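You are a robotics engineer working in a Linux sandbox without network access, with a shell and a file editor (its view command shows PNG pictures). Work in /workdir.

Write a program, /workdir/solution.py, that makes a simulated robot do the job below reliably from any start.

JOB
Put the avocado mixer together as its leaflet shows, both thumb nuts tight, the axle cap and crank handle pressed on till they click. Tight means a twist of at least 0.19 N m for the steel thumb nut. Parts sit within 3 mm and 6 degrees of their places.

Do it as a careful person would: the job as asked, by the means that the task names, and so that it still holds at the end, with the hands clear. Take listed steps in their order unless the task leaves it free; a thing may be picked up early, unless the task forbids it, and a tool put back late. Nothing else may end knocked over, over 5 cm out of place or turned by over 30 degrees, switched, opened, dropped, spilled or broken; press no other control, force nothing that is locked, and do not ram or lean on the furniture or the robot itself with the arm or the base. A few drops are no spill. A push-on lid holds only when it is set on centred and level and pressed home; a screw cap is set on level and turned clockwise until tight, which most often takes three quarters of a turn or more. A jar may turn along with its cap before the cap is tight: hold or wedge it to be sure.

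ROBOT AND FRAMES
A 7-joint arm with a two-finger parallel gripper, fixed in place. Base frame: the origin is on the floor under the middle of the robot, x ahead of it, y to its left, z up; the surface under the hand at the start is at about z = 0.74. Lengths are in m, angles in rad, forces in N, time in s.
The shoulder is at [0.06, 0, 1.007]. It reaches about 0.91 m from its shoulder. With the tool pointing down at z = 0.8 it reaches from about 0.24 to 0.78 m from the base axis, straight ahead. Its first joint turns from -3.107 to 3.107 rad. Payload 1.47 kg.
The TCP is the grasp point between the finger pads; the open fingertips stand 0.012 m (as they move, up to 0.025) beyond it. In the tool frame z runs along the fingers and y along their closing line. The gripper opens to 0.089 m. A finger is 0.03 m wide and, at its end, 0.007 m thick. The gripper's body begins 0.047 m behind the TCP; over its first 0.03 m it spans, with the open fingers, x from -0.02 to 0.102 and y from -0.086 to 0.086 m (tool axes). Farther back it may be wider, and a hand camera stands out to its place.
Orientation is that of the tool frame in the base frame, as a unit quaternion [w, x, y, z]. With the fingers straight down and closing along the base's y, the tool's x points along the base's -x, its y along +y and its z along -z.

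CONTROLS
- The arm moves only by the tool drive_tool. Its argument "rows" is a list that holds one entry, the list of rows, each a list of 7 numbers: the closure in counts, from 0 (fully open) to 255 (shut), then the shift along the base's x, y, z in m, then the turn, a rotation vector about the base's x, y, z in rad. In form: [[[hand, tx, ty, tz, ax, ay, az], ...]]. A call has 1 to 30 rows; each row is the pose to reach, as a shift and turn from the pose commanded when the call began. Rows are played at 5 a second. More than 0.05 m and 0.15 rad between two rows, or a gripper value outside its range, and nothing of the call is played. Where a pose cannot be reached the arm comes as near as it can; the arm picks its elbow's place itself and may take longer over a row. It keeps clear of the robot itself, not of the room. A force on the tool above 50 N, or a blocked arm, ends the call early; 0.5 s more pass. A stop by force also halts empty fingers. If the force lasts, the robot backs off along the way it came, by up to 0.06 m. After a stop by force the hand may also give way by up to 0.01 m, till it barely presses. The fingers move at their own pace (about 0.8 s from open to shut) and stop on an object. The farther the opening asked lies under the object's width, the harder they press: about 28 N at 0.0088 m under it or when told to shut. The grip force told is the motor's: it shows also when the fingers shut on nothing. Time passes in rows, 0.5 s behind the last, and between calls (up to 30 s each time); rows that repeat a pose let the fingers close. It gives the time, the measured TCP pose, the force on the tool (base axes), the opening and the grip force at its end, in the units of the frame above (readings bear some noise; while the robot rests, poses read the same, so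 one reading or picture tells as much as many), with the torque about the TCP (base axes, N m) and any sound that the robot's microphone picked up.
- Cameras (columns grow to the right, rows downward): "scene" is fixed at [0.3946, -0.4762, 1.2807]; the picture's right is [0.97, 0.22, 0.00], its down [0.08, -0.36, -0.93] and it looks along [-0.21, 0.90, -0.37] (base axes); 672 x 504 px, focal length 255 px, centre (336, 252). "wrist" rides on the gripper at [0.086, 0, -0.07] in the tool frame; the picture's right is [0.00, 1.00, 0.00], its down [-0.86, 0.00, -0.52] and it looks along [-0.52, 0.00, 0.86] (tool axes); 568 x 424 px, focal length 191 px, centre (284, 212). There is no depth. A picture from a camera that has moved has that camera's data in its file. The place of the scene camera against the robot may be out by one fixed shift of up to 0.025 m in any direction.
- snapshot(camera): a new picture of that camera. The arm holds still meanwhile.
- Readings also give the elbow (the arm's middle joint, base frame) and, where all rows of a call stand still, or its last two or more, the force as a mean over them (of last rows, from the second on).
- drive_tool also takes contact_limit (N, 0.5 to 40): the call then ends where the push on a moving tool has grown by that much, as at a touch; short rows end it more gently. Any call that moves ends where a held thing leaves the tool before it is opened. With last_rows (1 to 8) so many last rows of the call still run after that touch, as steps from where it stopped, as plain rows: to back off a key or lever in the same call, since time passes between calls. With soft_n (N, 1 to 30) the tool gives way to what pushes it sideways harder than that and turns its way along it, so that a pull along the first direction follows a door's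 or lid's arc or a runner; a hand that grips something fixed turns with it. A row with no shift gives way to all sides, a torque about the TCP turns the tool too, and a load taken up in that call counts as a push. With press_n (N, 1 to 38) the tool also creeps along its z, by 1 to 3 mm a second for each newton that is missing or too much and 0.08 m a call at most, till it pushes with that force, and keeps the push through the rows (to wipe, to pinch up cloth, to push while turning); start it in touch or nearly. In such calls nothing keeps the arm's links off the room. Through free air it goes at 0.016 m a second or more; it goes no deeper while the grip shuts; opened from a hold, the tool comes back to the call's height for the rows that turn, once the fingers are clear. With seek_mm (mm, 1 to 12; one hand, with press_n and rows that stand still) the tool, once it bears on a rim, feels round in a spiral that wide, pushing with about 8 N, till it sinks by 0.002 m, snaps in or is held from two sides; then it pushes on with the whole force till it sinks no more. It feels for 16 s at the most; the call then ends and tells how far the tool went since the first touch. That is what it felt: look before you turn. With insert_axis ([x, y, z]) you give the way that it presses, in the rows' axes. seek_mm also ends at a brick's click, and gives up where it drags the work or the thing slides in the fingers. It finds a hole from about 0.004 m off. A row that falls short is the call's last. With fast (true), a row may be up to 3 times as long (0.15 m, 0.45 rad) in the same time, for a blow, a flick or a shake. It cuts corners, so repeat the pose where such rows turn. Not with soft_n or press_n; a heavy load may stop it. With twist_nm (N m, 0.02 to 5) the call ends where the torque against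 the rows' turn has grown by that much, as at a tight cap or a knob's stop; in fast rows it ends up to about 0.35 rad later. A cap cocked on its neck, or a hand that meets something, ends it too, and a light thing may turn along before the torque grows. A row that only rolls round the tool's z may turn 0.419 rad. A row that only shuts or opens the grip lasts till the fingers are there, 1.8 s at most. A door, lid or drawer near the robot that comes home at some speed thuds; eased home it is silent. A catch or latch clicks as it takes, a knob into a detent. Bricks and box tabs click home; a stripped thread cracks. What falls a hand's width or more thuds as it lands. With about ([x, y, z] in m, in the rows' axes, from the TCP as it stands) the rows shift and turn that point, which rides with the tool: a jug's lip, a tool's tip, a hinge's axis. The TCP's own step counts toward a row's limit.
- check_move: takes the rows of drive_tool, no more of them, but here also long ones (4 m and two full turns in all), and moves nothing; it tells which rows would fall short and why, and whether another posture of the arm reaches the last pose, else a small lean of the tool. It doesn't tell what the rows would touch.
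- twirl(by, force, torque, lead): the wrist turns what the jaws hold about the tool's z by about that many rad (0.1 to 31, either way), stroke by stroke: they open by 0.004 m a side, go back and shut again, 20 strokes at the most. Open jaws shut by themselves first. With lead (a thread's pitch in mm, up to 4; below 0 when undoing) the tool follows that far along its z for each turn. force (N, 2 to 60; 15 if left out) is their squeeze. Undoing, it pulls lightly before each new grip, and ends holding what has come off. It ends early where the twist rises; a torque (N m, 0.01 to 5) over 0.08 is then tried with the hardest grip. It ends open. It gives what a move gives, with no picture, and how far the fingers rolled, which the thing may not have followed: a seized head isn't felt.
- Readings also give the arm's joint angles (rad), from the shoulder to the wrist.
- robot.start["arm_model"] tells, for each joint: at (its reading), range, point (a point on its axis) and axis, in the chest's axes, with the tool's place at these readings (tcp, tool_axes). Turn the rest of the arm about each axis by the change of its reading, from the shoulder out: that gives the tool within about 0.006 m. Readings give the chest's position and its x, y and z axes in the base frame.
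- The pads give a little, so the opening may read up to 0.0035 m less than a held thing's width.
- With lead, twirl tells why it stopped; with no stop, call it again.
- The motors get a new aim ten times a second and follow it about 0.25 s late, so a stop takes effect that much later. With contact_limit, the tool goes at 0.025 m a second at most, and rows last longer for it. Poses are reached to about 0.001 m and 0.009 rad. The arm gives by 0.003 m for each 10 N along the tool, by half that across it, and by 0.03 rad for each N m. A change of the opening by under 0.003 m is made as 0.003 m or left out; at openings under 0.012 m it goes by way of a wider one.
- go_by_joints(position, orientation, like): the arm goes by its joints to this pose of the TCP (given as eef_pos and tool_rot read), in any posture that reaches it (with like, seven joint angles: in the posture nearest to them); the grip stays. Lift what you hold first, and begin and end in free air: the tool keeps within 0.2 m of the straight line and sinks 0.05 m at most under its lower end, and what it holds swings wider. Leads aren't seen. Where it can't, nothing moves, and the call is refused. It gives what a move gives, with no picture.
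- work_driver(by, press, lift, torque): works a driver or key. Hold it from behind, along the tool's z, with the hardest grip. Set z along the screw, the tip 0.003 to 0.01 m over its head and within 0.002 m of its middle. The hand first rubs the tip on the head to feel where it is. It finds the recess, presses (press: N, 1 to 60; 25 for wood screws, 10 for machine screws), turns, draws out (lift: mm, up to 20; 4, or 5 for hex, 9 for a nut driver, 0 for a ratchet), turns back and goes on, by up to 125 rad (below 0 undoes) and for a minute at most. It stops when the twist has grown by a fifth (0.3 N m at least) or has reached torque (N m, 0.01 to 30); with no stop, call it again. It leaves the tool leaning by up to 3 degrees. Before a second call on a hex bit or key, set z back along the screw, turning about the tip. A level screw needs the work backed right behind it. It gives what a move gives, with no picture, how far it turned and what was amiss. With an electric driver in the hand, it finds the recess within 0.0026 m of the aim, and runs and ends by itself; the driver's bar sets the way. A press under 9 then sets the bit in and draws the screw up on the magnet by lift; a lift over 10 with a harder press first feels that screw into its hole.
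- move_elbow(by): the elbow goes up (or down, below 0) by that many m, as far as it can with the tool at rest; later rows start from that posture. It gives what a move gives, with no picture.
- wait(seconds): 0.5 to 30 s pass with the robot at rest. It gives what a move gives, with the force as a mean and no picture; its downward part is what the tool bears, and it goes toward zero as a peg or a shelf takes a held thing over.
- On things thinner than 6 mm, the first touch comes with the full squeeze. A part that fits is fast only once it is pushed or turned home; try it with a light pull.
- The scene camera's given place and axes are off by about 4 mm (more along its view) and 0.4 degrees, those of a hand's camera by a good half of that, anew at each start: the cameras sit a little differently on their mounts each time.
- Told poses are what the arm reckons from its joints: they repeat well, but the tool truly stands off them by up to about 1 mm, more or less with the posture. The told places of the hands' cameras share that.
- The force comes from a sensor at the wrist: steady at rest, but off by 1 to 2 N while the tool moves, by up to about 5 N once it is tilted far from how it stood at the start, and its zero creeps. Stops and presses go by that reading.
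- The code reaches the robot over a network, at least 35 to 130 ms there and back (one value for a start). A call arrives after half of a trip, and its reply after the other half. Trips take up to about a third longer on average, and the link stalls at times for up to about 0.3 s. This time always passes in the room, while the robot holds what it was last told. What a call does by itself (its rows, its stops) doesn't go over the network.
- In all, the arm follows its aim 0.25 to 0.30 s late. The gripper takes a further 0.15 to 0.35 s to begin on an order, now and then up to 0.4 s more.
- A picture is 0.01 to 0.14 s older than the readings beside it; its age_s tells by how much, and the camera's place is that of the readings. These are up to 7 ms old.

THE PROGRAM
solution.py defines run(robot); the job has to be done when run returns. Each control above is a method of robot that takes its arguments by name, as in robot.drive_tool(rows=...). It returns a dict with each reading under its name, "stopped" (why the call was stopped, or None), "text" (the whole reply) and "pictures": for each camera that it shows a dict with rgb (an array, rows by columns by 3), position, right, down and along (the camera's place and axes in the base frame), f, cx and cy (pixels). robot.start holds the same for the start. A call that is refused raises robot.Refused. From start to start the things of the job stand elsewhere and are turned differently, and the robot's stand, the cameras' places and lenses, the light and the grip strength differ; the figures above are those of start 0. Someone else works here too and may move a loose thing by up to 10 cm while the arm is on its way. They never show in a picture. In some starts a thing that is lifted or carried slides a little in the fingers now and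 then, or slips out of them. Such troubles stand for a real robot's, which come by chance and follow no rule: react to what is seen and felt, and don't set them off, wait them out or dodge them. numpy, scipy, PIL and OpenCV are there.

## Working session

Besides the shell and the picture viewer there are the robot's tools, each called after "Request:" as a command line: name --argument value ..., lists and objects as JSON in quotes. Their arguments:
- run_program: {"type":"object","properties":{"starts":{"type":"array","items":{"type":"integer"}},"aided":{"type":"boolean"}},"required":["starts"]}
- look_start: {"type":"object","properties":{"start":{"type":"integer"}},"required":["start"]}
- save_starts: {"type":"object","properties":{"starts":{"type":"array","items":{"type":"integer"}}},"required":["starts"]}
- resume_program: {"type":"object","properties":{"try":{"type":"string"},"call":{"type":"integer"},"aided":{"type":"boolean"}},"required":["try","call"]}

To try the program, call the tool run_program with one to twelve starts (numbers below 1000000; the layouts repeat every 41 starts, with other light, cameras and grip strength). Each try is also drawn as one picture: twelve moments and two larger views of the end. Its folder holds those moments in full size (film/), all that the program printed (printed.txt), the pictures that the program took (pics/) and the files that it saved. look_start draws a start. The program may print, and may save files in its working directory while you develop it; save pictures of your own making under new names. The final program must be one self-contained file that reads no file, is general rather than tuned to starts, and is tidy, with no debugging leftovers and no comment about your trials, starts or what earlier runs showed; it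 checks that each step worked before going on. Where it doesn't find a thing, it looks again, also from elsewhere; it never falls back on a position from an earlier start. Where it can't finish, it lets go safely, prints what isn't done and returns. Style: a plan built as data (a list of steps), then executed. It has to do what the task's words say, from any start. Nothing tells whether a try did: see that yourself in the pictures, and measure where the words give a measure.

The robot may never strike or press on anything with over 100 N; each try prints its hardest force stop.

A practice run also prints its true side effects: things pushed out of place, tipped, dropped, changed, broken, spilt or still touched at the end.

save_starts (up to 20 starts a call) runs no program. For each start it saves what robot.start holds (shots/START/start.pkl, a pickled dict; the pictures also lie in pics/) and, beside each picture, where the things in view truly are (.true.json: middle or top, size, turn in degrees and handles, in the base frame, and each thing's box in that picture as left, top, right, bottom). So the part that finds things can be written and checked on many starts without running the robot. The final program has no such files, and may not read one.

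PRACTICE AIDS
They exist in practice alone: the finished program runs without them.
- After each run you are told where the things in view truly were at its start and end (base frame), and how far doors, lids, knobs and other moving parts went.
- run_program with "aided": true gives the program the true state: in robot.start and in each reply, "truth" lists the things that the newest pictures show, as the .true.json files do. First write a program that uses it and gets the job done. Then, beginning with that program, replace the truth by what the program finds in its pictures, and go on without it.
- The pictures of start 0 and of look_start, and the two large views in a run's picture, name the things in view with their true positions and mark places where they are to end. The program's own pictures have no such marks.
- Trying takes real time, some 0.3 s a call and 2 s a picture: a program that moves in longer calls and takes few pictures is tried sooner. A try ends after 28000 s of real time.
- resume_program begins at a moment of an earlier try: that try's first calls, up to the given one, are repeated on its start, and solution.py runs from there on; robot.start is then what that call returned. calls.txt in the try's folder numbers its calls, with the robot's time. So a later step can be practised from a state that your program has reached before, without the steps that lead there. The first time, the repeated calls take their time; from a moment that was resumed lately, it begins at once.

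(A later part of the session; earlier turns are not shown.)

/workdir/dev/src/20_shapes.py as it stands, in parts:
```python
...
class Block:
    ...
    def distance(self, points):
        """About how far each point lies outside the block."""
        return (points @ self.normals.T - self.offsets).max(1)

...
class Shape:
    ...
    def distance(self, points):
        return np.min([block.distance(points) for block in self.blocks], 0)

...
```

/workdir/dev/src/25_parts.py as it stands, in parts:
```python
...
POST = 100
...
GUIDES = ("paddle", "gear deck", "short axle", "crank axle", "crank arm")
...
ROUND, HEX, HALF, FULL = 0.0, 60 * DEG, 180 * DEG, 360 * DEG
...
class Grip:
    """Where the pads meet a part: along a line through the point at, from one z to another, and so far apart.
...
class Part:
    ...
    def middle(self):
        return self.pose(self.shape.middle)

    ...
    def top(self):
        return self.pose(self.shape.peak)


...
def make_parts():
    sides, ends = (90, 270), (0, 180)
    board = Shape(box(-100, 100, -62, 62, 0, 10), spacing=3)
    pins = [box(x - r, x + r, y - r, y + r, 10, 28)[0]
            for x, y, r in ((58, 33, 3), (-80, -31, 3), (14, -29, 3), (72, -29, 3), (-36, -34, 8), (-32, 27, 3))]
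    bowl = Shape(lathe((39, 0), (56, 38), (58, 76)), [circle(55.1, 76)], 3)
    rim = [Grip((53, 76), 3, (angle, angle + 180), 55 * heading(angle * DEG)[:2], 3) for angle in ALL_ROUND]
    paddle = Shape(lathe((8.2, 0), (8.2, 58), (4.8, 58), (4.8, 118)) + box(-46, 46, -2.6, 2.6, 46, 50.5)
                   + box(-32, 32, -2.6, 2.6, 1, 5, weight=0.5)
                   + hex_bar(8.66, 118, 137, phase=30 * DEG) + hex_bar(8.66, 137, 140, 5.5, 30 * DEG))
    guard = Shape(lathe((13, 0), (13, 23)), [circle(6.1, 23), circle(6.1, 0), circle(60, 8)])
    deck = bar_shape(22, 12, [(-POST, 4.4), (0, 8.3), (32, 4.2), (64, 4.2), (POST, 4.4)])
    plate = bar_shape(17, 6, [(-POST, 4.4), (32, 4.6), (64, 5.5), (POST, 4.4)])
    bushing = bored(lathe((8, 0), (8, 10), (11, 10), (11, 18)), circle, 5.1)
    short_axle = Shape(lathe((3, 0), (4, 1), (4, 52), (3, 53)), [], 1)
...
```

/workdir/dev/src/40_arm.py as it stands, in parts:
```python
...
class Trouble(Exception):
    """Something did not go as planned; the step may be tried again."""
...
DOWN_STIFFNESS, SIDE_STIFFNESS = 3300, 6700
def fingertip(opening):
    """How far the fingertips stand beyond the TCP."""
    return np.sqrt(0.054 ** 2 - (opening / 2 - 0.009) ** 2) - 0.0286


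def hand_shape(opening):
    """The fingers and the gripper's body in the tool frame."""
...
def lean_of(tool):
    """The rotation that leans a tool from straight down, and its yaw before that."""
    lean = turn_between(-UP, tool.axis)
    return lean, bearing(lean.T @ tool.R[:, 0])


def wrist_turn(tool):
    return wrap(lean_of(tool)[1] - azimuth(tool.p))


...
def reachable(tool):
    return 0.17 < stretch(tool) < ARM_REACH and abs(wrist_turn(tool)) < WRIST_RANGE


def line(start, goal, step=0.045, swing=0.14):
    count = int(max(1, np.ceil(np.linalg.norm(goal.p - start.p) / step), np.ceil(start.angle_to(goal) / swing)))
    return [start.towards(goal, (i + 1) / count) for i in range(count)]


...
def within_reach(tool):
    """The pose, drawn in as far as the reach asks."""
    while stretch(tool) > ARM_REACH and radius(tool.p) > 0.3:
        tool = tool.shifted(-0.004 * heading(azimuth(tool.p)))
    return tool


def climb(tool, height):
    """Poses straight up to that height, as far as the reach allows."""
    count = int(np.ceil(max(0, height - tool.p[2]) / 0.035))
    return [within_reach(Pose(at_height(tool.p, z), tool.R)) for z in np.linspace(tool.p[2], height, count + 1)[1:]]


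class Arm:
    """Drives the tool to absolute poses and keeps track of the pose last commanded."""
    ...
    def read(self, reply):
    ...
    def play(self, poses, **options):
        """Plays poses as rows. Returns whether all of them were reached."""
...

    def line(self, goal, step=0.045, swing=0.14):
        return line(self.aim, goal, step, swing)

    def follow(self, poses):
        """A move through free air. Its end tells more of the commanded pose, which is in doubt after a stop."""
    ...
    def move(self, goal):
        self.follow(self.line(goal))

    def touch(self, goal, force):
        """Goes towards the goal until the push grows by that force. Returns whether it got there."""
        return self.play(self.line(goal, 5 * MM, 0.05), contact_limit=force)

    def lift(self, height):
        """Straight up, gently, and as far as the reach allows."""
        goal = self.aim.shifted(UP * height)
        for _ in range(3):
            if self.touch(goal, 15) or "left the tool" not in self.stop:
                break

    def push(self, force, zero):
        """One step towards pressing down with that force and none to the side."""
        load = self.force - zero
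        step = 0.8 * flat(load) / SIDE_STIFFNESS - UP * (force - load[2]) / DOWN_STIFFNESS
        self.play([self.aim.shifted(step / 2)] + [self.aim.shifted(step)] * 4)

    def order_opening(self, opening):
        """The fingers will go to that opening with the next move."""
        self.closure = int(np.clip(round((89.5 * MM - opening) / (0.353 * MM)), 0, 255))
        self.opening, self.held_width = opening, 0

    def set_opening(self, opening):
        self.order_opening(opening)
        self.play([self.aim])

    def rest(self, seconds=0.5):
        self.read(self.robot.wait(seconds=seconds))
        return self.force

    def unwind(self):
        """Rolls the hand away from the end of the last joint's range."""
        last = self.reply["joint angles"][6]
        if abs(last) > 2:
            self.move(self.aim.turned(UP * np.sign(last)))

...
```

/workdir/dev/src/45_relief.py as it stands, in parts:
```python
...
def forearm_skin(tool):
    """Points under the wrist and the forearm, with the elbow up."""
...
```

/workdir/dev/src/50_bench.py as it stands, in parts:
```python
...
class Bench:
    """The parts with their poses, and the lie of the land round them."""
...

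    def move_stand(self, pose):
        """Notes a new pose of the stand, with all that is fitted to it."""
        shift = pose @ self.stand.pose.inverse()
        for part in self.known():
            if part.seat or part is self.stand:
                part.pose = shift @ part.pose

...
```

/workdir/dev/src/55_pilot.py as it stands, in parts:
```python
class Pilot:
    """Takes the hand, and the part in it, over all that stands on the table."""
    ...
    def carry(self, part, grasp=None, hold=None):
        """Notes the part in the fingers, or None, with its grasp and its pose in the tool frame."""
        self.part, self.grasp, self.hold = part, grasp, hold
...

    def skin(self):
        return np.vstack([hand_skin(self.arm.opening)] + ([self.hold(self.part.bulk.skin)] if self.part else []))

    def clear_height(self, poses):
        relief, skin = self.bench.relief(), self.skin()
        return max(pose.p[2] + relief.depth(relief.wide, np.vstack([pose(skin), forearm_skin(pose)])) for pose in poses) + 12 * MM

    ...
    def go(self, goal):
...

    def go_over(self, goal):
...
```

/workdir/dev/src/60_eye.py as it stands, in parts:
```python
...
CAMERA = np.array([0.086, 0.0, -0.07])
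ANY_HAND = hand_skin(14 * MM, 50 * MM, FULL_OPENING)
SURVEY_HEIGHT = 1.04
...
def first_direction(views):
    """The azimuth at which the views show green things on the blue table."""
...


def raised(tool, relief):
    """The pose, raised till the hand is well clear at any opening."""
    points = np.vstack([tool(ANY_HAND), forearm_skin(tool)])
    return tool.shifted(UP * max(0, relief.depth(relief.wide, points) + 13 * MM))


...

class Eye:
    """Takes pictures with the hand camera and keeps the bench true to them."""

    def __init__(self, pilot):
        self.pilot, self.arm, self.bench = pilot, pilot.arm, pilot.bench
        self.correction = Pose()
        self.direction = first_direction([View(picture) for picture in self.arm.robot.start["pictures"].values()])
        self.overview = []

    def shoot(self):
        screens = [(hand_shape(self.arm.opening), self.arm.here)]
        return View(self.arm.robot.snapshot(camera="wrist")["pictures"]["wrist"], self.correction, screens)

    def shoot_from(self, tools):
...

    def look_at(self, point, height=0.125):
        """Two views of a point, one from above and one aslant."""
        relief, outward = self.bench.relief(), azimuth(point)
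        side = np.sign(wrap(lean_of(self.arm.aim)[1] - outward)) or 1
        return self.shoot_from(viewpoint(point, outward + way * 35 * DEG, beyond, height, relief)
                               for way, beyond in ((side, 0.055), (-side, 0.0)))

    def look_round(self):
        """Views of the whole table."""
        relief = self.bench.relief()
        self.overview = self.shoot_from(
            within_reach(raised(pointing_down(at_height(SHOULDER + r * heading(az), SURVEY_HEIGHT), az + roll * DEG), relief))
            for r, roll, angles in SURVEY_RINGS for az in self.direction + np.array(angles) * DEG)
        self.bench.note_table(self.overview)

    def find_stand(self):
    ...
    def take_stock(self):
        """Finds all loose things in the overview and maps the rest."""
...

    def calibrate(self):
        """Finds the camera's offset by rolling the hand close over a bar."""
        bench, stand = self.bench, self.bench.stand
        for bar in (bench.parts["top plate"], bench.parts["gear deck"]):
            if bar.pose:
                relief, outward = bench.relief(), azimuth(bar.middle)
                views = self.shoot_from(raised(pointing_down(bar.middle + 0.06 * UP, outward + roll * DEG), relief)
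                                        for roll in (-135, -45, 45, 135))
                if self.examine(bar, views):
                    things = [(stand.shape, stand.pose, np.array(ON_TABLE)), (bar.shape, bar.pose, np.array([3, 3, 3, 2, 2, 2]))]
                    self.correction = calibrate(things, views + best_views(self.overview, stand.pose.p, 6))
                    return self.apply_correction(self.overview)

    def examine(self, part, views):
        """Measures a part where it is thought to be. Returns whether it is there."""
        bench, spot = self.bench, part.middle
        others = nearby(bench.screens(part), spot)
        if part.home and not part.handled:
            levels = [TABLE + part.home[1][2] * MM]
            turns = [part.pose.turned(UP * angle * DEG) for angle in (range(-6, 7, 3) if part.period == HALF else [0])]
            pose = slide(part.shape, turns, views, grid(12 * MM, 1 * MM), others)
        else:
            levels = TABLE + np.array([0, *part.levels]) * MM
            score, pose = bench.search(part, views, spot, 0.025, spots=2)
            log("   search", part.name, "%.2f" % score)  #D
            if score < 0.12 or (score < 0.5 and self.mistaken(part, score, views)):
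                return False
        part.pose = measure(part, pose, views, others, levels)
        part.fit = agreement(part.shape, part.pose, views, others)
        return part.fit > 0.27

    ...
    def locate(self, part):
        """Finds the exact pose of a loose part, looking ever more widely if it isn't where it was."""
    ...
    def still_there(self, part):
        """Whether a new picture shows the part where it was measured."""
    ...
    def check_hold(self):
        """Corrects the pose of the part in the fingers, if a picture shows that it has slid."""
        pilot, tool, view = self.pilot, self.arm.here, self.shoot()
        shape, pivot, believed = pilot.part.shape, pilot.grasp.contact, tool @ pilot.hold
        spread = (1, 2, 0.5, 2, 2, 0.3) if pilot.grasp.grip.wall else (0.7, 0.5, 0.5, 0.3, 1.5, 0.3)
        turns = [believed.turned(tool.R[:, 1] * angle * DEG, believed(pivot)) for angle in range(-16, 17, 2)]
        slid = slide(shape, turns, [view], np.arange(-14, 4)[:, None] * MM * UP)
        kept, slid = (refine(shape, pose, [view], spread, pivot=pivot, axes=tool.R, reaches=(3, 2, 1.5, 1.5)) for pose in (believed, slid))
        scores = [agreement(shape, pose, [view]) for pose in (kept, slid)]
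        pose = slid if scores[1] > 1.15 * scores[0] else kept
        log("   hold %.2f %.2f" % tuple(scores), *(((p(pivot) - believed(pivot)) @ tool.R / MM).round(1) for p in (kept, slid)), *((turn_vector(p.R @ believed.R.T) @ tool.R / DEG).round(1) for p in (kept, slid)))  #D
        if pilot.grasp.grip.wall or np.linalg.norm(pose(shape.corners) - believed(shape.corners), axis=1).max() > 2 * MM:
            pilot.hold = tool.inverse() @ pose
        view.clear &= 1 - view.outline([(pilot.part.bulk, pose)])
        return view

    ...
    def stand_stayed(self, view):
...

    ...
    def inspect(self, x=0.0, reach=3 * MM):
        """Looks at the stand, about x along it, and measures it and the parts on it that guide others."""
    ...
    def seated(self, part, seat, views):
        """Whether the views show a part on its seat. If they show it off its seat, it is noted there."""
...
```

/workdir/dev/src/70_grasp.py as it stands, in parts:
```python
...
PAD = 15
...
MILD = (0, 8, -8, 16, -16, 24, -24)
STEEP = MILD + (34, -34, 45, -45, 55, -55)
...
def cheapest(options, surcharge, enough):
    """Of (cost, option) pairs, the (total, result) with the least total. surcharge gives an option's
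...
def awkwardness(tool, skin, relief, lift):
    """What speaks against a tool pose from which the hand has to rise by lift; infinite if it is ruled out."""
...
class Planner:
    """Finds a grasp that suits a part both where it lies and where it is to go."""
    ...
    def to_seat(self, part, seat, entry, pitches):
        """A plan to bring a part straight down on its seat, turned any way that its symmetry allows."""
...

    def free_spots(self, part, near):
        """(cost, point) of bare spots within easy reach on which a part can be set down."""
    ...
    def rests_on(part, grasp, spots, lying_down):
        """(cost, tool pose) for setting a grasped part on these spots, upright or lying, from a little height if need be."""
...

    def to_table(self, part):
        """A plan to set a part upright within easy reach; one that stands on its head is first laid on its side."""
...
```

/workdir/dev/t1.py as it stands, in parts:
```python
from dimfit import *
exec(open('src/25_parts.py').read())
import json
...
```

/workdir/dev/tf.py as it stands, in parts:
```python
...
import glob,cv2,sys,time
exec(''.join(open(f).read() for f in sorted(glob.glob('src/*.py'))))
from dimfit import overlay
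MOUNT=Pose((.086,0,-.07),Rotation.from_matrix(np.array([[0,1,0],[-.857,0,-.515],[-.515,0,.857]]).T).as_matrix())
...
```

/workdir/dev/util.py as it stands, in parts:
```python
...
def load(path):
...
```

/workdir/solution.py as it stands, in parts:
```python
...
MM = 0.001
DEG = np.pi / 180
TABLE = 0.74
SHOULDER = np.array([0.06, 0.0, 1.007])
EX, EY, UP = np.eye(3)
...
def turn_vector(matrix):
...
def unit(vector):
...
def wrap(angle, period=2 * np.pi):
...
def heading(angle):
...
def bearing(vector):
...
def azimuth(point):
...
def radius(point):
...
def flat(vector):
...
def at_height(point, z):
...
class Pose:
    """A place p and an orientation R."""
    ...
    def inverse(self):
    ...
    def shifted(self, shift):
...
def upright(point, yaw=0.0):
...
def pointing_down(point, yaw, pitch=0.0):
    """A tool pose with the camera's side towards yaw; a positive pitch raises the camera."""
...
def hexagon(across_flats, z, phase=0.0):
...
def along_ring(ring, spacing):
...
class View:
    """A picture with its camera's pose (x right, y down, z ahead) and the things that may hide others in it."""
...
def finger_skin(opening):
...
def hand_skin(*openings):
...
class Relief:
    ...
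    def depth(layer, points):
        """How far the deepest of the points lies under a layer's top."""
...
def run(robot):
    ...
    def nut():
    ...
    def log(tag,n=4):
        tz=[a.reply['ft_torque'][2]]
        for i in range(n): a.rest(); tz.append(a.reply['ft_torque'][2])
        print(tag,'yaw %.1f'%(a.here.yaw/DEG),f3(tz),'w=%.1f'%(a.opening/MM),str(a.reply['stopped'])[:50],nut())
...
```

```bash
cd /workdir/dev; python - <<'E'
p='src/25_parts.py'; s=open(p).read()
s=s.replace("Grip((53, 76), 3, (angle, angle + 180), 55 * heading(angle * DEG)[:2], 3)","Grip((53, 76), 4.5, (angle, angle + 180), 54.3 * heading(angle * DEG)[:2], 3)")
open(p,'w').write(s)

p='src/40_arm.py'; s=open(p).read()
s=s.replace('''    def line(self, goal, step=0.045, swing=0.14):
        return line(self.aim, goal, step, swing)

''','')
s=s.replace('''        self.follow(self.line(goal))
''','''        self.follow(line(self.aim, goal))
''')
s=s.replace('''    def touch(self, goal, force):
        """Goes towards the goal until the push grows by that force. Returns whether it got there."""
        return self.play(self.line(goal, 5 * MM, 0.05), contact_limit=force)
''','''    def touch(self, goal, force, via=()):
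        """Goes towards the goal until the push grows by that force. Returns whether it got there."""
        path = [self.aim, *via, goal]
        return self.play([pose for a, b in zip(path, path[1:]) for pose in line(a, b, 5 * MM, 0.05)], contact_limit=force)
''')
s=s.replace('''        """Straight up, gently, and as far as the reach allows."""
        goal = self.aim.shifted(UP * height)
        for _ in range(3):
            if self.touch(goal, 15) or "left the tool" not in self.stop:
                break
''','''        """Straight up, gently. Returns whether the hand came free."""
        goal = within_reach(self.aim.shifted(UP * height))
        return any(self.touch(goal, 12) or not self.stop for _ in range(3))
''')
open(p,'w').write(s)

p='src/55_pilot.py'; s=open(p).read()
s=s.replace('''    def skin(self):
        return np.vstack([hand_skin(self.arm.opening)] + ([self.hold(self.part.bulk.skin)] if self.part else []))
''','''    def loaded(self, skin):
        return np.vstack([skin, self.hold(self.part.bulk.skin)]) if self.part else skin
''').replace("self.bench.relief(), self.skin()","self.bench.relief(), self.loaded(hand_skin(self.arm.opening))")
s+='''
    def descend(self, goal, force):
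        """Comes down on the goal until the push grows by that force. Returns whether it got there."""
        return self.arm.touch(goal, force, climb(goal, self.arm.aim.p[2])[::-1])
'''
open(p,'w').write(s)

p='src/60_eye.py'; s=open(p).read()
a=s.index('def raised('); b=s.index('class Eye')
s=s[:a]+s[b:]
s=s.replace('''    def shoot(self):
        screens = [(hand_shape(self.arm.opening), self.arm.here)]
        return View(self.arm.robot.snapshot(camera="wrist")["pictures"]["wrist"], self.correction, screens)
''','''    def shoot(self, with_load=False):
        screens = [(hand_shape(self.arm.opening), self.arm.here)]
        if self.pilot.part and not with_load:
            screens.append((self.pilot.part.bulk, self.arm.here @ self.pilot.hold))
        return View(self.arm.robot.snapshot(camera="wrist")["pictures"]["wrist"], self.correction, screens)

    def raised(self, tool, relief):
        """The pose, raised till the hand is well clear at any opening."""
        points = np.vstack([tool(self.pilot.loaded(ANY_HAND)), forearm_skin(tool)])
        return tool.shifted(UP * max(0, relief.depth(relief.wide, points) + 13 * MM))

    def viewpoint(self, point, yaw, beyond, height, relief):
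        """A tool pose with the camera that high over a point and that far beyond it, or as near to that as can be."""
        for pitch, back in ((0, 0), (14, 0), (28, 0.035), (42, 0.08)):
            tool = pointing_down(np.zeros(3), yaw, pitch * DEG)
            tool = self.raised(tool.shifted(point + (beyond - back) * heading(yaw) + height * UP - tool(CAMERA)), relief)
            if reachable(tool):
                return tool
        return within_reach(self.raised(within_reach(tool), relief))
''')
s=s.replace("self.shoot_from(viewpoint(","self.shoot_from(self.viewpoint(").replace("within_reach(raised(","within_reach(self.raised(").replace("self.shoot_from(raised(","self.shoot_from(self.raised(")
s=s.replace("self.arm.here, self.shoot()\n","self.arm.here, self.shoot(with_load=True)\n")
s=s.replace('''        if part.home and not part.handled:
            levels = [TABLE + part.home[1][2] * MM]
''','''        if (part.home and not part.handled) or bench.over_stand(spot):
            levels = [part.pose.p[2]]
''')
open(p,'w').write(s)

p='src/50_bench.py'; s=open(p).read()
s=s.replace('''    def move_stand(self, pose):''','''    def over_stand(self, point):
        return self.stand.shape.distance(at_height(self.stand.pose.inverse()(point), 5 * MM)[None])[0] < 0

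    def move_stand(self, pose):''')
open(p,'w').write(s)

p='src/70_grasp.py'; s=open(p).read()
s+='''
    def to_press(self, point, opening):
        """A tool pose with the fingertips on a point, or None."""
        relief, skin, options = self.bench.relief(), hand_skin(opening), []
        for roll, pitch in itertools.product(range(-120, 121, 15), (0, 10, 20, 30)):
            tool = pointing_down(np.zeros(3), azimuth(point) + roll * DEG, pitch * DEG)
            options.append((pitch / 4, tool.shifted(point - tool((-PAD * MM if pitch else 0, 0, fingertip(opening))))))
        return cheapest(options, lambda tool: (awkwardness(tool.shifted(UP * 3 * MM), skin, relief, 0.03), tool), 40)[1]

    def to_screw(self, nut):
        """The tool poses at the two ends of the longest clockwise stroke that there is room for, and its angle."""
        relief, grip, strokes = self.bench.relief(nut), nut.grips[0], []
        skin, seat = hand_skin(grip.width * MM, (grip.width + 7) * MM), self.bench.stand.pose(nut.seat.p)
        for pitch in (0, 10, 20, 28, 36):
            tool = pointing_down(np.zeros(3), 0, pitch * DEG)
            tool = tool.shifted(UP * 4.5 * MM - tool((-min(pitch / 2.5, 11) * MM, 0, fingertip(grip.width * MM))))
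            tool = tool.shifted(UP * (4.5 * MM - tool(finger_skin(grip.width * MM))[:, 2].min()))
            tools = [upright(seat, azimuth(seat) + roll * DEG) @ tool for roll in range(130, -131, -5)]
            free = [reachable(pose.shifted(UP * 0.02)) and relief.depth(relief.near, pose(skin)) < 0 for pose in tools]
            for clear, run in itertools.groupby(range(len(tools)), free.__getitem__):
                run = list(run)
                if clear and len(run) > 6:
                    strokes.append((min(len(run), 16) - pitch / 4 + len(run) / 100, tools[run[0]], (len(run) - 1) * 5 * DEG))
        return max(strokes, key=lambda stroke: stroke[0])[1:] if strokes else None


# ---------------------------------------------------------------- bringing the stand within reach

EASY_REACH = 0.64
TRAIL = 0.17
PULL = 0.02


def post_of(pose, side):
    return pose(side * POST * MM * EX)


def overreach(pose):
    return max(0, *(radius(post_of(pose, side)) - EASY_REACH for side in (1, -1)))


def trailed(pose, side, shift):
    """The stand's pose after a short pull at one of its posts, which it follows like a trailer."""
    axis = unit(TRAIL * side * pose.R[:, 0] + shift)
    return upright(post_of(pose, side) + shift - POST * MM * axis, bearing(side * axis))


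def plan_pulls(bench):
    """The (side, direction) of the pulls that bring both posts as near as the room on the table allows."""
    start, room = bench.stand.pose, bench.room(bench.stand)
    outline = along_ring(bench.stand.shape.blocks[0].low, 8 * MM)[0]
    least = min(12 * MM, WORLD.read(room, start(outline)).min())
    beam = [(overreach(start), 0, start, [])]
    best = (overreach(start) - 8 * MM, [])
    for _ in range(16):
        grown = {}
        for (_, effort, pose, moves), side, angle in itertools.product(beam, (1, -1), np.arange(12) * 30 * DEG):
            new = trailed(pose, side, PULL * heading(angle))
            if radius(post_of(pose, side)) < 0.79 and WORLD.read(room, new(outline)).min() >= least:
                same = moves and moves[-1][0] == side and abs(wrap(moves[-1][1] - angle)) < 40 * DEG
                spent = effort + (1 if same else 4) * MM
                entry = (overreach(new) + spent, spent, new, moves + [(side, angle)])
                key = (*np.round(new.p[:2] / 0.012), round(new.yaw / (5 * DEG)))
                grown[key] = min(grown.get(key, entry), entry, key=lambda option: option[0])
        beam = sorted(grown.values(), key=lambda option: option[0])[:50]
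        if beam and beam[0][0] < best[0]:
            best = beam[0][0], beam[0][3]
    return best[1]


def pulling_pose(bench, side, shift):
    """A tool pose that holds a post for a pull, with the pads across the pull where the reach allows; or None."""
    post, relief, skin = post_of(bench.stand.pose, side), bench.relief(), hand_skin(30 * MM)
    options = []
    for roll, pitch in itertools.product(range(-105, 106, 15), (0, 10, 20, 30, 38)):
        tool = pointing_down(np.zeros(3), azimuth(post) + roll * DEG, pitch * DEG)
        tool = tool.shifted(post + UP * 0.13 - tool((-pitch / 3.5 * MM, 0, fingertip(8 * MM))))
        options.append((pitch / 15 + 2 * abs(heading(azimuth(post) + roll * DEG) @ unit(shift)), tool))
    return cheapest(options, lambda tool: (awkwardness(tool, skin, relief, 0.065) if reachable(tool.shifted(shift + UP * 0.065))
                                           else np.inf, tool), 40)[1]
'''
s=s.replace('"""The tool poses at the two ends of the longest clockwise stroke that there is room for, and its angle."""','"""The first tool pose and the angle of the longest clockwise stroke that there is room for, or None."""')
open(p,'w').write(s)
E
cat > src/80_skills.py <<'E'


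# ---------------------------------------------------------------- doing the steps

SEATED = 1.5 * MM
THREAD = 1.1 * MM
TIGHT = 0.27


@dataclass
class Step:
    """A part goes straight down to a place (mm) on another. It first meets that part entry mm above the place.
    yaw: its turn (deg) on the stand; keyed: it has to match the hexagon that it goes on.
    finish: the Fitter's method that brings it home, from up to short mm above its place."""
    part: str
    onto: str
    place: tuple
    entry: float
    yaw: float = 0
    keyed: bool = False
    finish: str = None
    short: float = 0


class Fitter:
    """Carries out the steps."""

    def __init__(self, robot):
        self.arm, self.bench = Arm(robot), Bench()
        self.pilot, self.planner = Pilot(self.arm, self.bench), Planner(self.bench)
        self.eye = Eye(self.pilot)

    def prepare(self):
        """Finds everything and brings the stand within reach, with its crank end to the robot."""
        arm, eye, stand = self.arm, self.eye, self.bench.stand
        arm.move(Pose(at_height(arm.aim.p, max(arm.aim.p[2], SURVEY_HEIGHT)), arm.aim.R))
        arm.unwind()
        eye.find_stand()
        eye.take_stock()
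        eye.calibrate()
        eye.inspect(reach=8 * MM)
        for _ in range(9):
            pulls = plan_pulls(self.bench) if overreach(stand.pose) > 15 * MM else []
            log("pulls", "%.0f" % (overreach(stand.pose) / MM), [(side, round(angle / DEG)) for side, angle in pulls])  #D
            if not (pulls and self.drag(pulls)):
                break
        if abs(wrap(stand.pose.yaw - azimuth(stand.pose.p) + 150 * DEG)) > 90 * DEG:
            stand.pose = stand.pose.turned(UP * HALF)

    def drag(self, pulls):
        """Makes the first few pulls at the stand. Returns whether a post could be held for them."""
        arm, stand, (side, first) = self.arm, self.bench.stand, pulls[0]
        shifts = [PULL * heading(angle) for _, angle in
                  itertools.takewhile(lambda pull: pull[0] == side and abs(wrap(pull[1] - first)) < 70 * DEG, pulls[:3])]
        tool = pulling_pose(self.bench, side, sum(shifts))
        if not tool:
            return False
        arm.order_opening(30 * MM)
        self.pilot.go_over(tool)
        if self.pilot.descend(tool, 5):
            arm.set_opening(0)
            zero, start = arm.rest(), arm.here.p
            path = [tool.shifted(shift) for shift in np.cumsum(shifts, 0)]
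            arm.touch(path[-1], 20, path[:-1])
            log("   dragged", arm.force.round(1), arm.reply["ft_torque"], arm.stop[:40], "w %.1f" % (arm.opening / MM))  #D
            arm.push(0, zero)
            for _ in range(4):
                stand.pose = trailed(stand.pose, side, flat(arm.here.p - start) / 4)
            arm.set_opening(30 * MM)
        arm.lift(0.065)
        self.eye.inspect(reach=20 * MM)
        return True

    def pick(self, part, grasp):
        arm, pilot, tool = self.arm, self.pilot, part.pose @ grasp.tool
        arm.order_opening(grasp.opened)
        pilot.go_over(tool)
        if not self.eye.still_there(part):
            raise Trouble("it has been moved")
        part.failed.append(tool)
        if not pilot.descend(tool, 5) and np.linalg.norm(arm.here.p - tool.p) > 2.5 * MM:
            raise Trouble("the fingers met something on their way down")
        miss = (tool.p - arm.here.p) @ tool.R * (1, 0, 1)
        arm.set_opening(0)
        log("   picked w %.1f" % (arm.opening / MM), (miss / MM).round(1), arm.force.round(1))  #D
        if not max(grasp.width - 4 * MM, 2 * MM) < arm.opening < grasp.width + 3 * MM:
            arm.set_opening(grasp.opened)
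            raise Trouble("the fingers did not close on it as they should")
        pilot.carry(part, grasp, grasp.tool.inverse().shifted(miss))
        part.pose, part.handled = None, True
        if not arm.lift(0.028):
            raise Trouble("it does not come up")
        part.failed.pop()

    def let_go(self, opening):
        """Opens the fingers, and notes the part where it was."""
        part = self.pilot.part
        part.pose = self.arm.here @ self.pilot.hold
        part.last_seen = part.middle
        self.pilot.carry(None)
        self.arm.set_opening(opening)

    def put_down(self, tool):
        """Sets the part in the fingers on the table, with the tool in that pose or higher."""
        grasp = self.pilot.grasp
        self.pilot.go_over(tool)
        self.pilot.descend(tool.shifted(-UP * 0.7 * MM), 4)
        self.let_go(grasp.opened)
        self.arm.lift(0.03)

    def fetch(self, part, step):
        """Picks a part up for its step, first setting it upright or nearer if need be. Returns its pose on its seat."""
        for moves in range(4):
            self.eye.locate(part)
            seat = self.seat_for(step)[0]
            plan = self.planner.to_seat(part, seat, step.entry * MM, MILD)
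            if not plan and (part.home or (moves and part.pose.tilt < 25 * DEG)):
                plan = self.planner.to_seat(part, seat, step.entry * MM, STEEP)
            detour = None if plan or part.home else self.planner.to_table(part)
            plan = plan or detour or self.planner.to_seat(part, seat, step.entry * MM, STEEP)
            if not plan:
                break
            grasp, tool = plan
            self.pick(part, grasp)
            if not detour:
                return wrap((tool @ grasp.tool.inverse()).yaw - seat.yaw)
            self.put_down(tool)
        raise Trouble("there is no way to take it to its place")

    def seat_for(self, step, spin=0.0):
        """A part's pose on its seat, and how far to the side of that its way down begins."""
        stand, onto, place = self.bench.stand, self.bench.parts[step.onto], np.array(step.place) * MM
        point = at_height(onto.pose(place), stand.pose((onto.seat or Pose())(place))[2])
        yaw = stand.pose.yaw + step.yaw * DEG
        yaw += wrap(onto.pose.yaw + HEX / 2 - yaw, HEX) if step.keyed else 0
        return upright(point, yaw + spin), flat(onto.pose.axis) * step.entry * MM

    def bring(self, step, spin):
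        """Takes the part in the fingers over its seat and lowers it. Returns whether it went on."""
        pilot, eye = self.pilot, self.eye
        for look in range(2):
            seat, lead = self.seat_for(step, spin)
            pilot.go_over((seat @ pilot.hold.inverse()).shifted(lead + UP * (step.entry + 6) * MM))
            if eye.stand_stayed(eye.check_hold()) or look:
                break
            eye.inspect()
        return self.lower(step, seat @ pilot.hold.inverse(), lead)

    def lower(self, step, goal, lead):
        arm, entry = self.arm, step.entry * MM

        def gap():
            return arm.here.p[2] - goal.p[2]

        def sink():
            return arm.touch(arm.aim.shifted(-UP * (gap() + 6 * MM)), 6)

        self.pilot.descend(goal.shifted(lead + UP * (entry + 5 * MM)), 6)
        zero = arm.rest()
        missed = arm.touch(goal.shifted(-UP * 6 * MM), 6, [goal.shifted(lead + UP * max(entry - 3 * MM, 0))])
        remedies = ["twist", "seek"] if step.keyed else ["seek"]
        for _ in range(12):
            log("   gap %.1f" % (gap() / MM), ((arm.here.p - goal.p)[:2] / MM).round(1), (arm.force - zero).round(1), "clicks", arm.clicks)  #D
            if missed or gap() < SEATED + step.short * MM:
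                break
            before = gap()
            for _ in range(2):
                arm.push(10, zero)
            if before - gap() < 0.8 * MM:
                if not remedies:
                    break
                getattr(self, remedies.pop(0))(zero)
            missed = gap() > SEATED + step.short * MM and sink()
        if np.linalg.norm(arm.force - zero) > 3:
            arm.push(1, zero)
        return not missed and gap() < max(entry - 5 * MM, SEATED + step.short * MM)

    def twist(self, zero):
        """Tries the part at other turns about its axis till it drops on its hexagon."""
        arm = self.arm
        arm.push(0, zero)
        start, axis = arm.aim, (arm.here @ self.pilot.hold).p
        for angle in (7, -7, 14, -14, 21, -21, 28, -28, 0):
            turned = start.turned(UP * angle * DEG, axis)
            if reachable(turned):
                arm.play(line(arm.aim, arm.aim.shifted(UP * 2 * MM)) + line(arm.aim.shifted(UP * 2 * MM), turned.shifted(UP * 2 * MM)))
                arm.touch(turned.shifted(-UP * 5 * MM), 6)
                log("   twist", angle, "%.1f" % ((arm.here.p[2] - start.p[2]) / MM))  #D
                if arm.here.p[2] < start.p[2] - 2.2 * MM:
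                    return

    def seek(self, zero):
        self.arm.push(3, zero)
        self.arm.play([self.arm.aim] * 5, press_n=10, seek_mm=4, insert_axis=[0, 0, -1])
        log("   seek", self.arm.stop[:70])  #D
        self.arm.push(3, zero)

    def press(self, part, opening, clicks=None):
        """Presses a part down with the fingertips till it is home or, if a count is given, clicks once more."""
        arm, home = self.arm, self.bench.stand.pose(part.seat(part.shape.peak))
        arm.lift(0.02)
        tool = self.planner.to_press(at_height(home, part.top[2]), opening)
        if not tool:
            raise Trouble("there is no room to press it home")
        arm.set_opening(opening)
        self.pilot.go_over(tool)
        self.pilot.descend(tool.shifted(UP * 5 * MM), 6)
        zero, force, done = arm.rest(), 14, False
        arm.touch(tool.shifted(-UP * 15 * MM), 5)
        for _ in range(30):
            before = arm.here.p[2]
            arm.push(force, zero)
            gap = arm.here.p[2] - tool.p[2] + part.top[2] - home[2]
            log("   press", force, "gap %.1f" % (gap / MM), (arm.force - zero).round(1), "clicks", arm.clicks)  #D
            stalled = before - arm.here.p[2] < 0.4 * MM and (arm.force - zero)[2] > force - 4
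            done = arm.clicks > clicks if clicks is not None else stalled and gap < 0.3 * MM
            if done or (stalled and force > 40):
                break
            force += 7 * stalled
        arm.push(0, zero)
        part.pose = self.bench.stand.pose @ part.seat
        return done

    def press_in(self, part, clicks):
        self.press(part, 13.5 * MM)

    def click_on(self, part, clicks):
        if self.arm.clicks == clicks and not self.press(part, 0, clicks):
            raise Trouble("it did not click")

    def screw_on(self, nut, clicks):
        """Turns a nut down in strokes, each as long as there is room for, and tightens it."""
        arm, stroke = self.arm, self.planner.to_screw(nut)
        if not stroke:
            raise Trouble("there is no room to turn it")
        (start, angle), axis = stroke, self.bench.stand.pose(nut.seat.p)
        opened, swing = (nut.grips[0].width + 7) * MM, 0.35 if start.axis[2] < -0.999 else 0.14
        log("   stroke %.0f from %.0f lean %.0f" % (angle / DEG, wrist_turn(start) / DEG, 180 - start.tilt / DEG))  #D

        def strokes(first, last, step, sink=0.0):
            angles = np.linspace(first, last, int(np.ceil(abs(last - first) / step)) + 1)[1:]
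            return [start.turned(-UP * a, axis).shifted(-UP * sink * (0.6 + a / FULL)) for a in angles]

        def turn_on(by, step, torque):
            """One stroke. Returns the angle at which the torque stopped it, or None."""
            nonlocal start, axis
            zero = arm.rest()
            arm.set_opening(0)
            if arm.opening < 22 * MM:
                raise Trouble("it is not on its post")
            centring = flat(arm.rest() - zero) / SIDE_STIFFNESS
            start, axis = start.shifted(centring), axis + centring
            arm.play(strokes(0, by, step, THREAD), twist_nm=torque)
            gone, stopped = wrap(lean_of(start)[1] - lean_of(arm.aim)[1] - by / 2) + by / 2, "torque" in arm.stop
            log("   turn %.0f" % (gone / DEG), torque, stopped, arm.reply["ft_torque"][2], (arm.force - zero).round(1), (centring / MM).round(1))  #D
            arm.set_opening(opened)
            arm.follow(strokes(max(gone, 0.01), 0, swing))
            return gone if stopped else None

        arm.lift(0.015)
        self.pilot.go_over(start)
        if not self.pilot.descend(start, 5):
            raise Trouble("the fingers met something beside it")
        turned = 0
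        while turned < 10 * FULL:
            stop = turn_on(angle, swing, 0.11)
            turned += angle if stop is None else stop + 0.2
            if stop is not None:
                stops = [turn_on(min(angle, 50 * DEG), 0.06, TIGHT) for _ in range(2)]
                if stops[1] is not None or turn_on(min(angle, 30 * DEG), 0.06, TIGHT - 0.05) is not None:
                    nut.pose = self.bench.stand.pose @ nut.seat
                    return
                turned += 2
        raise Trouble("it does not get tight")

    def fit(self, step):
        """Does one step and checks it."""
        arm, part, stand = self.arm, self.bench.parts[step.part], self.bench.stand
        clicks = arm.clicks
        if not part.seat:
            spin = self.fetch(part, step)
            for attempt in range(3):
                clicks = arm.clicks
                if self.bring(step, spin):
                    break
                arm.lift(0.015)
                self.eye.inspect(stand.pose.inverse()(self.seat_for(step)[0].p)[0], 5 * MM)
            else:
                raise Trouble("it does not go on")
            self.let_go(self.pilot.grasp.eased)
            part.seat = stand.pose.inverse() @ upright(self.seat_for(step)[0].p, part.pose.yaw)
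        if step.finish:
            getattr(self, step.finish)(part, clicks)
        arm.lift(0.025)
        views = self.eye.inspect(0.7 * part.seat.p[0])
        guide, seat = part.pose, upright(stand.pose(part.seat.p), part.pose.yaw)
        if not self.eye.seated(part, seat, views):
            part.seat = None
            raise Trouble("it does not sit in its place")
        part.pose = guide if part.name in GUIDES else seat

    def recover(self):
        """Frees the hand after a trouble: a part that is still held is set down on a bare spot."""
        arm, pilot, part = self.arm, self.pilot, self.pilot.part
        if part and not arm.held_width:
            part.last_seen = arm.here.p
            pilot.carry(None)
        elif part:
            arm.lift(0.02)
            relief, skin = self.bench.relief(), hand_skin(pilot.grasp.width, pilot.grasp.opened)
            places = self.planner.rests_on(part, pilot.grasp, self.planner.free_spots(part, arm.here.p), part.pose_was_inverted)
            tool = cheapest(places, lambda there: (awkwardness(there, skin, relief, 0.04), there), 30)[1]
            if tool:
                self.put_down(tool)
        arm.lift(0.02)
E
python - <<'E'
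p='/workdir/dev/src/80_skills.py'; s=open(p).read()
s=s.replace("part.pose_was_inverted","pilot.grasp.tool.axis[2] > -0.5")
s=s.replace('''Returns its pose on its seat."""''','''Returns the turn that it will have on its seat."""''')
open(p,'w').write(s)
E
cat > src/90_plan.py <<'E'


# ---------------------------------------------------------------- the leaflet

PLAN = [
    Step("bowl", "stand", (0, 0, 10), 4),
    Step("paddle", "stand", (0, 0, 14), 18),
    Step("splash guard", "paddle", (0, 0, 66), 74),
    Step("gear deck", "stand", (0, 0, 112), 70),
    Step("bushing", "paddle", (0, 0, 100), 40, finish="press_in", short=7.5),
    Step("short axle", "gear deck", (32, 0, 2), 10),
    Step("crank axle", "gear deck", (64, 0, 1.5), 10, yaw=30),
    Step("small gear", "paddle", (0, 0, 118), 22, keyed=True),
    Step("double gear", "short axle", (0, 0, 10), 43),
    Step("drive gear", "crank axle", (0, 0, 10.5), 81, keyed=True),
    Step("first sleeve", "stand", (-POST, 0, 124), 58),
    Step("second sleeve", "stand", (POST, 0, 124), 58),
    Step("top plate", "stand", (0, 0, 162), 43),
    Step("first nut", "stand", (-POST, 0, 168), 14, finish="screw_on", short=7),
    Step("second nut", "stand", (POST, 0, 168), 14, finish="screw_on", short=7),
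    Step("crank arm", "crank axle", (0, 0, 54.5), 37, yaw=180, keyed=True),
    Step("handle", "crank arm", (52, 0, 25.5), 16.5, finish="click_on", short=6),
    Step("cap", "crank axle", (0, 0, 80.5), 10.5, finish="click_on", short=4),
]
TRIES = 5


def attempt(fitter, action, *arguments):
    """Tries an action a few times, freeing the hand after each trouble. Returns the last trouble, or None."""
    for _ in range(TRIES):
        try:
            return action(*arguments)
        except (Trouble, fitter.arm.robot.Refused) as error:
            trouble = error
            log("  TROUBLE", error)  #D
        for _ in range(2):
            try:
                fitter.recover()
                break
            except (Trouble, fitter.arm.robot.Refused):
                log("  TROUBLE in recover")  #D
                continue
    return trouble


def run(robot):
    fitter = Fitter(robot)
    left = list(PLAN)
    trouble = dev_resume(fitter, left) or attempt(fitter, fitter.prepare) if dev_fresh(fitter, left) else None  #D
    trouble = attempt(fitter, fitter.prepare)  #F
    while left and not trouble:
        dev_step(fitter, left)  #D
        trouble = attempt(fitter, fitter.fit, left[0])
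        if not trouble:
            left.pop(0)
    attempt(fitter, fitter.withdraw)
    dev_end(fitter)  #D
    if left:
        print(f"Stopped at the {left[0].part}: {trouble}. Not fitted: {', '.join(step.part for step in left)}.")
    else:
        print("The mixer is put together.")
E
cat >> src/80_skills.py <<'E'

    def withdraw(self):
        """Takes the empty hand up and back from the mixer."""
        arm = self.arm
        if self.pilot.part:
            raise Trouble("a part is still in the fingers")
        outward = azimuth(arm.aim.p)
        self.pilot.go(pointing_down(at_height(SHOULDER + 0.38 * heading(outward), SURVEY_HEIGHT), outward))
E
sed -i 's/    trouble = dev_resume(fitter, left) or attempt(fitter, fitter.prepare) if dev_fresh(fitter, left) else None  #D/    trouble = None if dev_resume(fitter, left) else attempt(fitter, fitter.prepare)  #D/' src/90_plan.py
cat > devrun.py <<'E'
import pickle,os,time,sys
RESUME=None
STOP=None
LOG=open('log.txt','w',buffering=1)
DEV={'calls':0,'truth':[],'t':0,'robot':None}
TN={'stand':'mixer stand','bowl':'mixer bowl','paddle':'mashing paddle','bushing':'brass bushing','first sleeve':'spacer sleeve','second sleeve':'spacer sleeve','first nut':'steel thumb nut','second nut':'steel thumb nut','cap':'axle cap','handle':'crank handle'}
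def log(*a):
    print(*a,file=LOG)
    if 'TROUBLE' in str(a[0]): print('[%s c%d]'%(DEV.get('part'),DEV['calls']),*[str(x)[:90] for x in a])
def _wrap(robot):
    for name in ('drive_tool','snapshot','wait','move_elbow','twirl','check_move'):
        def f(*a,_f=getattr(robot,name),_n=name,**k):
            DEV['calls']+=1; r=_f(*a,**k); DEV['t']=r.get('time_s',DEV['t'])
            if _n=='snapshot': DEV['truth']=r.get('truth',[]); DEV['pics']=DEV.get('pics',0)+1
            for l in r['text'].split('\n'):
                if any(w in l for w in('sound','click','thud','crack','short by')): log('     >>',DEV['calls'],l[:160])
            if r.get('stopped') and not any(w in r['stopped'] for w in('as much as was asked','torque grew')): log('     >>',DEV['calls'],r['stopped'][:160])
            return r
        setattr(robot,name,f)
def dev_err(part,pose):
    tr=[t for t in DEV['truth'] if t['name']==TN.get(part.name,part.name)]
    if not tr or pose is None: return ''
    c=pose(part.shape.corners); c=(c.min(0)+c.max(0))/2
    t=min(tr,key=lambda t:np.linalg.norm(c-t['centre']))
    return 'ERR %s tilt %.0f/%s'%(((c-t['centre'])/MM).round(1),pose.tilt/DEG,t.get('tilt'))+(' dyaw %.1f'%(wrap(pose.yaw-t['yaw']*DEG,part.period)/DEG) if part.period else '')
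def _after(cls,name,fn):
    old=getattr(cls,name)
    def f(self,*a,**k):
        r=old(self,*a,**k); fn(self,r,*a); return r
    setattr(cls,name,f)
_after(Eye,'locate',lambda s,r,p:log('   located c%d p%d'%(DEV['calls'],DEV['pics']),p.middle.round(3),'r %.2f fit %.2f'%(radius(p.middle),p.fit),dev_err(p,p.pose)))
_after(Eye,'check_hold',lambda s,r:log('   in hand c%d p%d'%(DEV['calls'],DEV['pics']),dev_err(s.pilot.part,s.arm.here@s.pilot.hold)))
_after(Eye,'seated',lambda s,r,p,seat,v:log('   seat c%d p%d'%(DEV['calls'],DEV['pics']),dev_err(p,seat),'stand',dev_err(s.bench.stand,s.bench.stand.pose)))
_after(Eye,'calibrate',lambda s,r:log('calibration',(s.correction.p/MM).round(2),(turn_vector(s.correction.R)/MM).round(1),'missing',[p.name for p in s.bench.parts.values() if not p.pose]))
def _raw(p): return p and (p.p,p.R)
def _pose(r): return r and Pose(*r)
def dev_step(F,left):
    DEV['part']=left[0].part; B=F.bench; k=len(PLAN)-len(left)
    log('== %d %s call %d t=%.0f cpu=%.0f'%(k,left[0].part,DEV['calls'],DEV['t'],time.process_time()))
    if 'maps' not in DEV: DEV['maps']=1; np.savez_compressed('maps.npz',top=B.top,bare=B.bare,searched=B.searched,ground=B.ground)
    pickle.dump(dict(k=k,calls=DEV['calls'],pics=DEV.get('pics',0),t=DEV['t'],corr=_raw(F.eye.correction),direction=F.eye.direction,closure=F.arm.closure,aim=_raw(F.arm.aim),
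        parts={n:(_raw(p.pose),_raw(p.seat),p.handled,p.fit,p.last_seen) for n,p in B.parts.items()}),open(f'state{k}.pkl','wb'))
    if STOP is not None and k>=STOP: raise SystemExit
def dev_resume(F,left):
    robot=F.arm.robot; _wrap(robot)
    if robot.start['time_s']<1: return False
    import glob
    S=[(pickle.load(open(f,'rb')),f) for f in sorted(glob.glob('/workdir/runs/*/state*.pkl'),key=os.path.getmtime) if int(f.split('/')[3][:3])>17]
    S=[(s,f) for s,f in S if abs(s['t']-robot.start['time_s'])<.35 and np.linalg.norm(s['aim'][0]-F.arm.here.p)<.004]
    s,f=S[-1]; B=F.bench; M=np.load(os.path.dirname(f)+'/maps.npz')
    B.top,B.bare,B.searched,B.ground=(M[k] for k in('top','bare','searched','ground'))
    for n,(po,se,h,fit,ls) in s['parts'].items():
        p=B.parts[n]; p.pose,p.seat,p.handled,p.fit,p.last_seen=_pose(po),_pose(se),h,fit,ls
    F.eye.correction,F.eye.direction,F.arm.closure,F.arm.aim=_pose(s['corr']),s['direction'],s['closure'],_pose(s['aim'])
    DEV.update(calls=s['calls'],pics=s['pics'],t=s['t']); del left[:s['k']]; log('resumed',f); return True
def dev_end(F):
    import resource
    print('t=%.0f calls=%d cpu=%.0f mem=%dM'%(DEV['t'],DEV['calls'],time.process_time(),resource.getrusage(0).ru_maxrss/1024))
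E
cat > build.py <<'E'
import glob,sys,os,re
os.chdir('/workdir/dev')
src=''.join(open(f).read() for f in sorted(glob.glob('src/*.py')))
if '--final' in sys.argv:
    out=''.join(re.sub(r'  #F$','',l.rstrip('\n'))+'\n' for l in src.splitlines(True) if not l.rstrip().endswith('#D'))
else:
    out=''.join(l for l in src.splitlines(True) if not l.rstrip().endswith('#F'))+'\n\n'+open('devrun.py').read()+'\n'+'\n'.join(a if '=' in a else open(a).read() for a in sys.argv[1:])+'\n'
compile(out,'solution.py','exec')
open('../solution.py','w').write(out)
E
python - <<'E'
p='/workdir/dev/src/60_eye.py'; s=open(p).read()
s=s.replace('''        self.direction = first_direction([View(picture) for picture in self.arm.robot.start["pictures"].values()])''','''        self.direction = first_direction([View(picture) for picture in self.arm.robot.start["pictures"].values()])''')
open(p,'w').write(s)
E
cat > tp.py <<'E'
from tf import *
def log(*a): print(*a)
def bench(s):
    B=Bench(); P,B.top,B.ground,B.bare,B.searched=pickle.load(open(f'/tmp/bench{s}.pkl','rb'))
    for n,(p,R) in P.items(): B.parts[n].pose=Pose(p,R)
    return B
if __name__=='__main__':
  for s in map(int,sys.argv[1:]):
    B=bench(s); st=B.stand; t0=time.time(); print('=====',s,'over',overreach(st.pose))
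    pulls=plan_pulls(B) if overreach(st.pose)>.015 else []
    for side,a in pulls:
        t=pulling_pose(B,side,PULL*heading(a)); st.pose=trailed(st.pose,side,PULL*heading(a)); print((side,round(a/DEG),t and round(180-t.tilt/DEG)),end=' ')
    print('->',overreach(st.pose),'%.1fs'%(time.time()-t0))
    if abs(wrap(st.pose.yaw - azimuth(st.pose.p) + 150 * DEG)) > 90 * DEG: st.pose = st.pose.turned(UP * HALF)
    F=Fitter.__new__(Fitter); F.bench=B; F.planner=PL=Planner(B)
    for step in PLAN:
        part=B.parts[step.part]; t0=time.time(); seat=F.seat_for(step)[0]
        for k in range(3):
            plan=PL.to_seat(part,seat,step.entry*MM,MILD if k<1 and not part.home else STEEP)
            if plan: break
            d=PL.to_table(part)
            if not d: print('   NO WAY',part.name,radius(part.middle),part.pose.tilt/DEG); break
            part.pose=d[1]@d[0].tool.inverse(); print('      restaged at r %.2f z %.1f tilt %.0f'%(radius(part.middle),(part.pose(part.shape.corners)[:,2].min()-TABLE)/MM,part.pose.tilt/DEG))
        part.pose=seat; part.seat=st.pose.inverse()@seat
        if step.finish=='screw_on': r=PL.to_screw(part); print('      stroke',r and (round(r[1]/DEG),round(180-r[0].tilt/DEG)))
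        elif step.finish: r=PL.to_press(part.top+UP*.005,.0135 if step.finish=='press_in' else 0); print('      press',r and round(180-r.tilt/DEG))
        if time.time()-t0>2: print('      %.1fs'%(time.time()-t0))
E
python tp.py 2 1
```

```text
===== 2 over 0
-> 0 0.0sTraceback (most recent call last):
  File "/workdir/dev/tp.py", line 19, in <module>
    plan=PL.to_seat(part,seat,step.entry*MM,MILD if k<1 and not part.home else STEEP)
  File "<string>", line 1608, in to_seat
  File "<string>", line 1599, in plan
NameError: name 'log' is not defined
```

```bash
cd /workdir/dev; sed -i 's/^from dimfit import overlay/from dimfit import overlay\ndef log(*a): print(*a)/' tf.py; python tp.py 2 1
```

```text
===== 2 over 0
-> 0 0.0s
   plan bowl 7 1.7 pitch 16 4.5 [ 14.1 -52.4  64.5] roll -38 88
   plan paddle 13 0.1 pitch 0 8.66 [  0.    0.  128.5] roll -32 -3
   plan splash guard 7 1.0 pitch 0 26 [ 0.   0.  16.8] roll 4 -3
   plan gear deck 7 4.6 pitch 0 44 [35.   0.   7.8] roll -81 -89
   plan bushing 7 1.1 pitch 0 22 [ 0.   0.  14.8] roll -37 -3
      press 0
   plan short axle 13 0.4 pitch 0 8 [ 0.   0.  43.2] roll -21 0
   plan crank axle 13 0.4 pitch 0 8.66 [ 0.  0. 70.] roll -18 -87
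   plan small gear 7 2.8 pitch 0 16 [ 0.   0.  15.5] roll 13 -94
   plan double gear 7 2.6 pitch 0 16 [ 0.  0. 32.] roll -5 -60
   plan drive gear 7 3.5 pitch -8 16 [ 0.   0.  32.8] roll 57 -25
   plan first sleeve 7 2.5 pitch 0 17 [ 0.  0. 30.] roll -4 3
   plan second sleeve 7 3.1 pitch 0 17 [ 0.  0. 30.] roll 1 83
   plan top plate 7 4.9 pitch -8 34 [0.  0.  2.8] roll -83 -92
   plan first nut 7 0.6 pitch 0 26 [0.  0.  8.4] roll -0 3
      stroke (260, 0)
   plan second nut 7 0.7 pitch 0 26 [0.  0.  8.4] roll 1 -83
      stroke (85, 0)
   plan crank arm 7 inf
   plan crank arm 13 inf
   NO WAY crank arm 0.5752293120200094 91.28413495021621
   plan handle 7 inf
   plan handle 13 inf
   NO WAY handle 0.6145909183344446 86.21474835718573
      press 0
   plan cap 7 0.6 pitch 0 18 [0.  0.  7.6] roll 18 78
      press 0
===== 1 over 0.16787532083753176
(-1, 270, 0) (-1, 270, 0) (1, 210, 30) (1, 210, 30) (1, 180, 20) (1, 210, 20) (1, 210, 20) (1, 210, 10) (1, 180, 0) (1, 180, 0) (1, 180, 0) (-1, 180, 0) -> 0.0007409412347973987 1.2s
   plan bowl 7 0.1 pitch -0 4.5 [-52.4  14.1  64.5] roll 16 -58
   plan paddle 13 0.0 pitch 0 8.66 [  0.    0.  128.5] roll -17 4
   plan splash guard 7 1.4 pitch 8 26 [ 0.   0.  16.8] roll 17 4
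   plan gear deck 7 7.7 pitch 0 44 [35.  0.  7.] roll -60 -83
   plan bushing 7 1.3 pitch 0 22 [ 0.   0.  14.8] roll 43 4
      press 0
   plan short axle 13 0.5 pitch 0 8 [ 0.   0.  43.2] roll -25 7
   plan crank axle 13 0.4 pitch 0 8.66 [ 0.  0. 70.] roll -22 -81
   plan small gear 7 inf
   plan small gear 8 9.7 pitch 35 20.6 [0. 0. 4.] roll 97 39
      restaged at r 0.35 z 3.5 tilt 90
   plan small gear 13 6.0 pitch -34 16 [ 0.   0.  16.2] roll -145 77
      16.3s
   plan double gear 7 2.6 pitch 0 16 [ 0.  0. 32.] roll -7 52
   plan drive gear 7 2.5 pitch 0 16 [ 0.  0. 32.] roll 11 10
   plan first sleeve 7 2.5 pitch 0 17 [ 0.  0. 30.] roll 2 -5
   plan second sleeve 7 2.8 pitch 0 17 [ 0.  0. 30.] roll 6 -61
   plan top plate 7 4.3 pitch 0 34 [-35.   0.   2.] roll -87 -89
   plan first nut 7 0.6 pitch 0 26 [0.  0.  8.4] roll 5 -5
      stroke (260, 0)
   plan second nut 7 inf
   plan second nut 13 inf
   NO WAY second nut 0.8230634394737012 80.54718498611604
      stroke (85, 0)
   plan crank arm 7 1.3 pitch 0 20 [ 0.  0. 17.] roll 63 -80
   plan handle 7 inf
   plan handle 13 3.4 pitch -34 25.6 [ 0.  0. 31.] roll 1 -26
      restaged at r 0.53 z 0.0 tilt 0
   plan handle 13 0.0 pitch 0 25.6 [ 0.  0. 31.] roll 3 5
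      press 0
   plan cap 7 0.6 pitch 0 18 [0.  0.  7.6] roll 7 -80
      press 0
```

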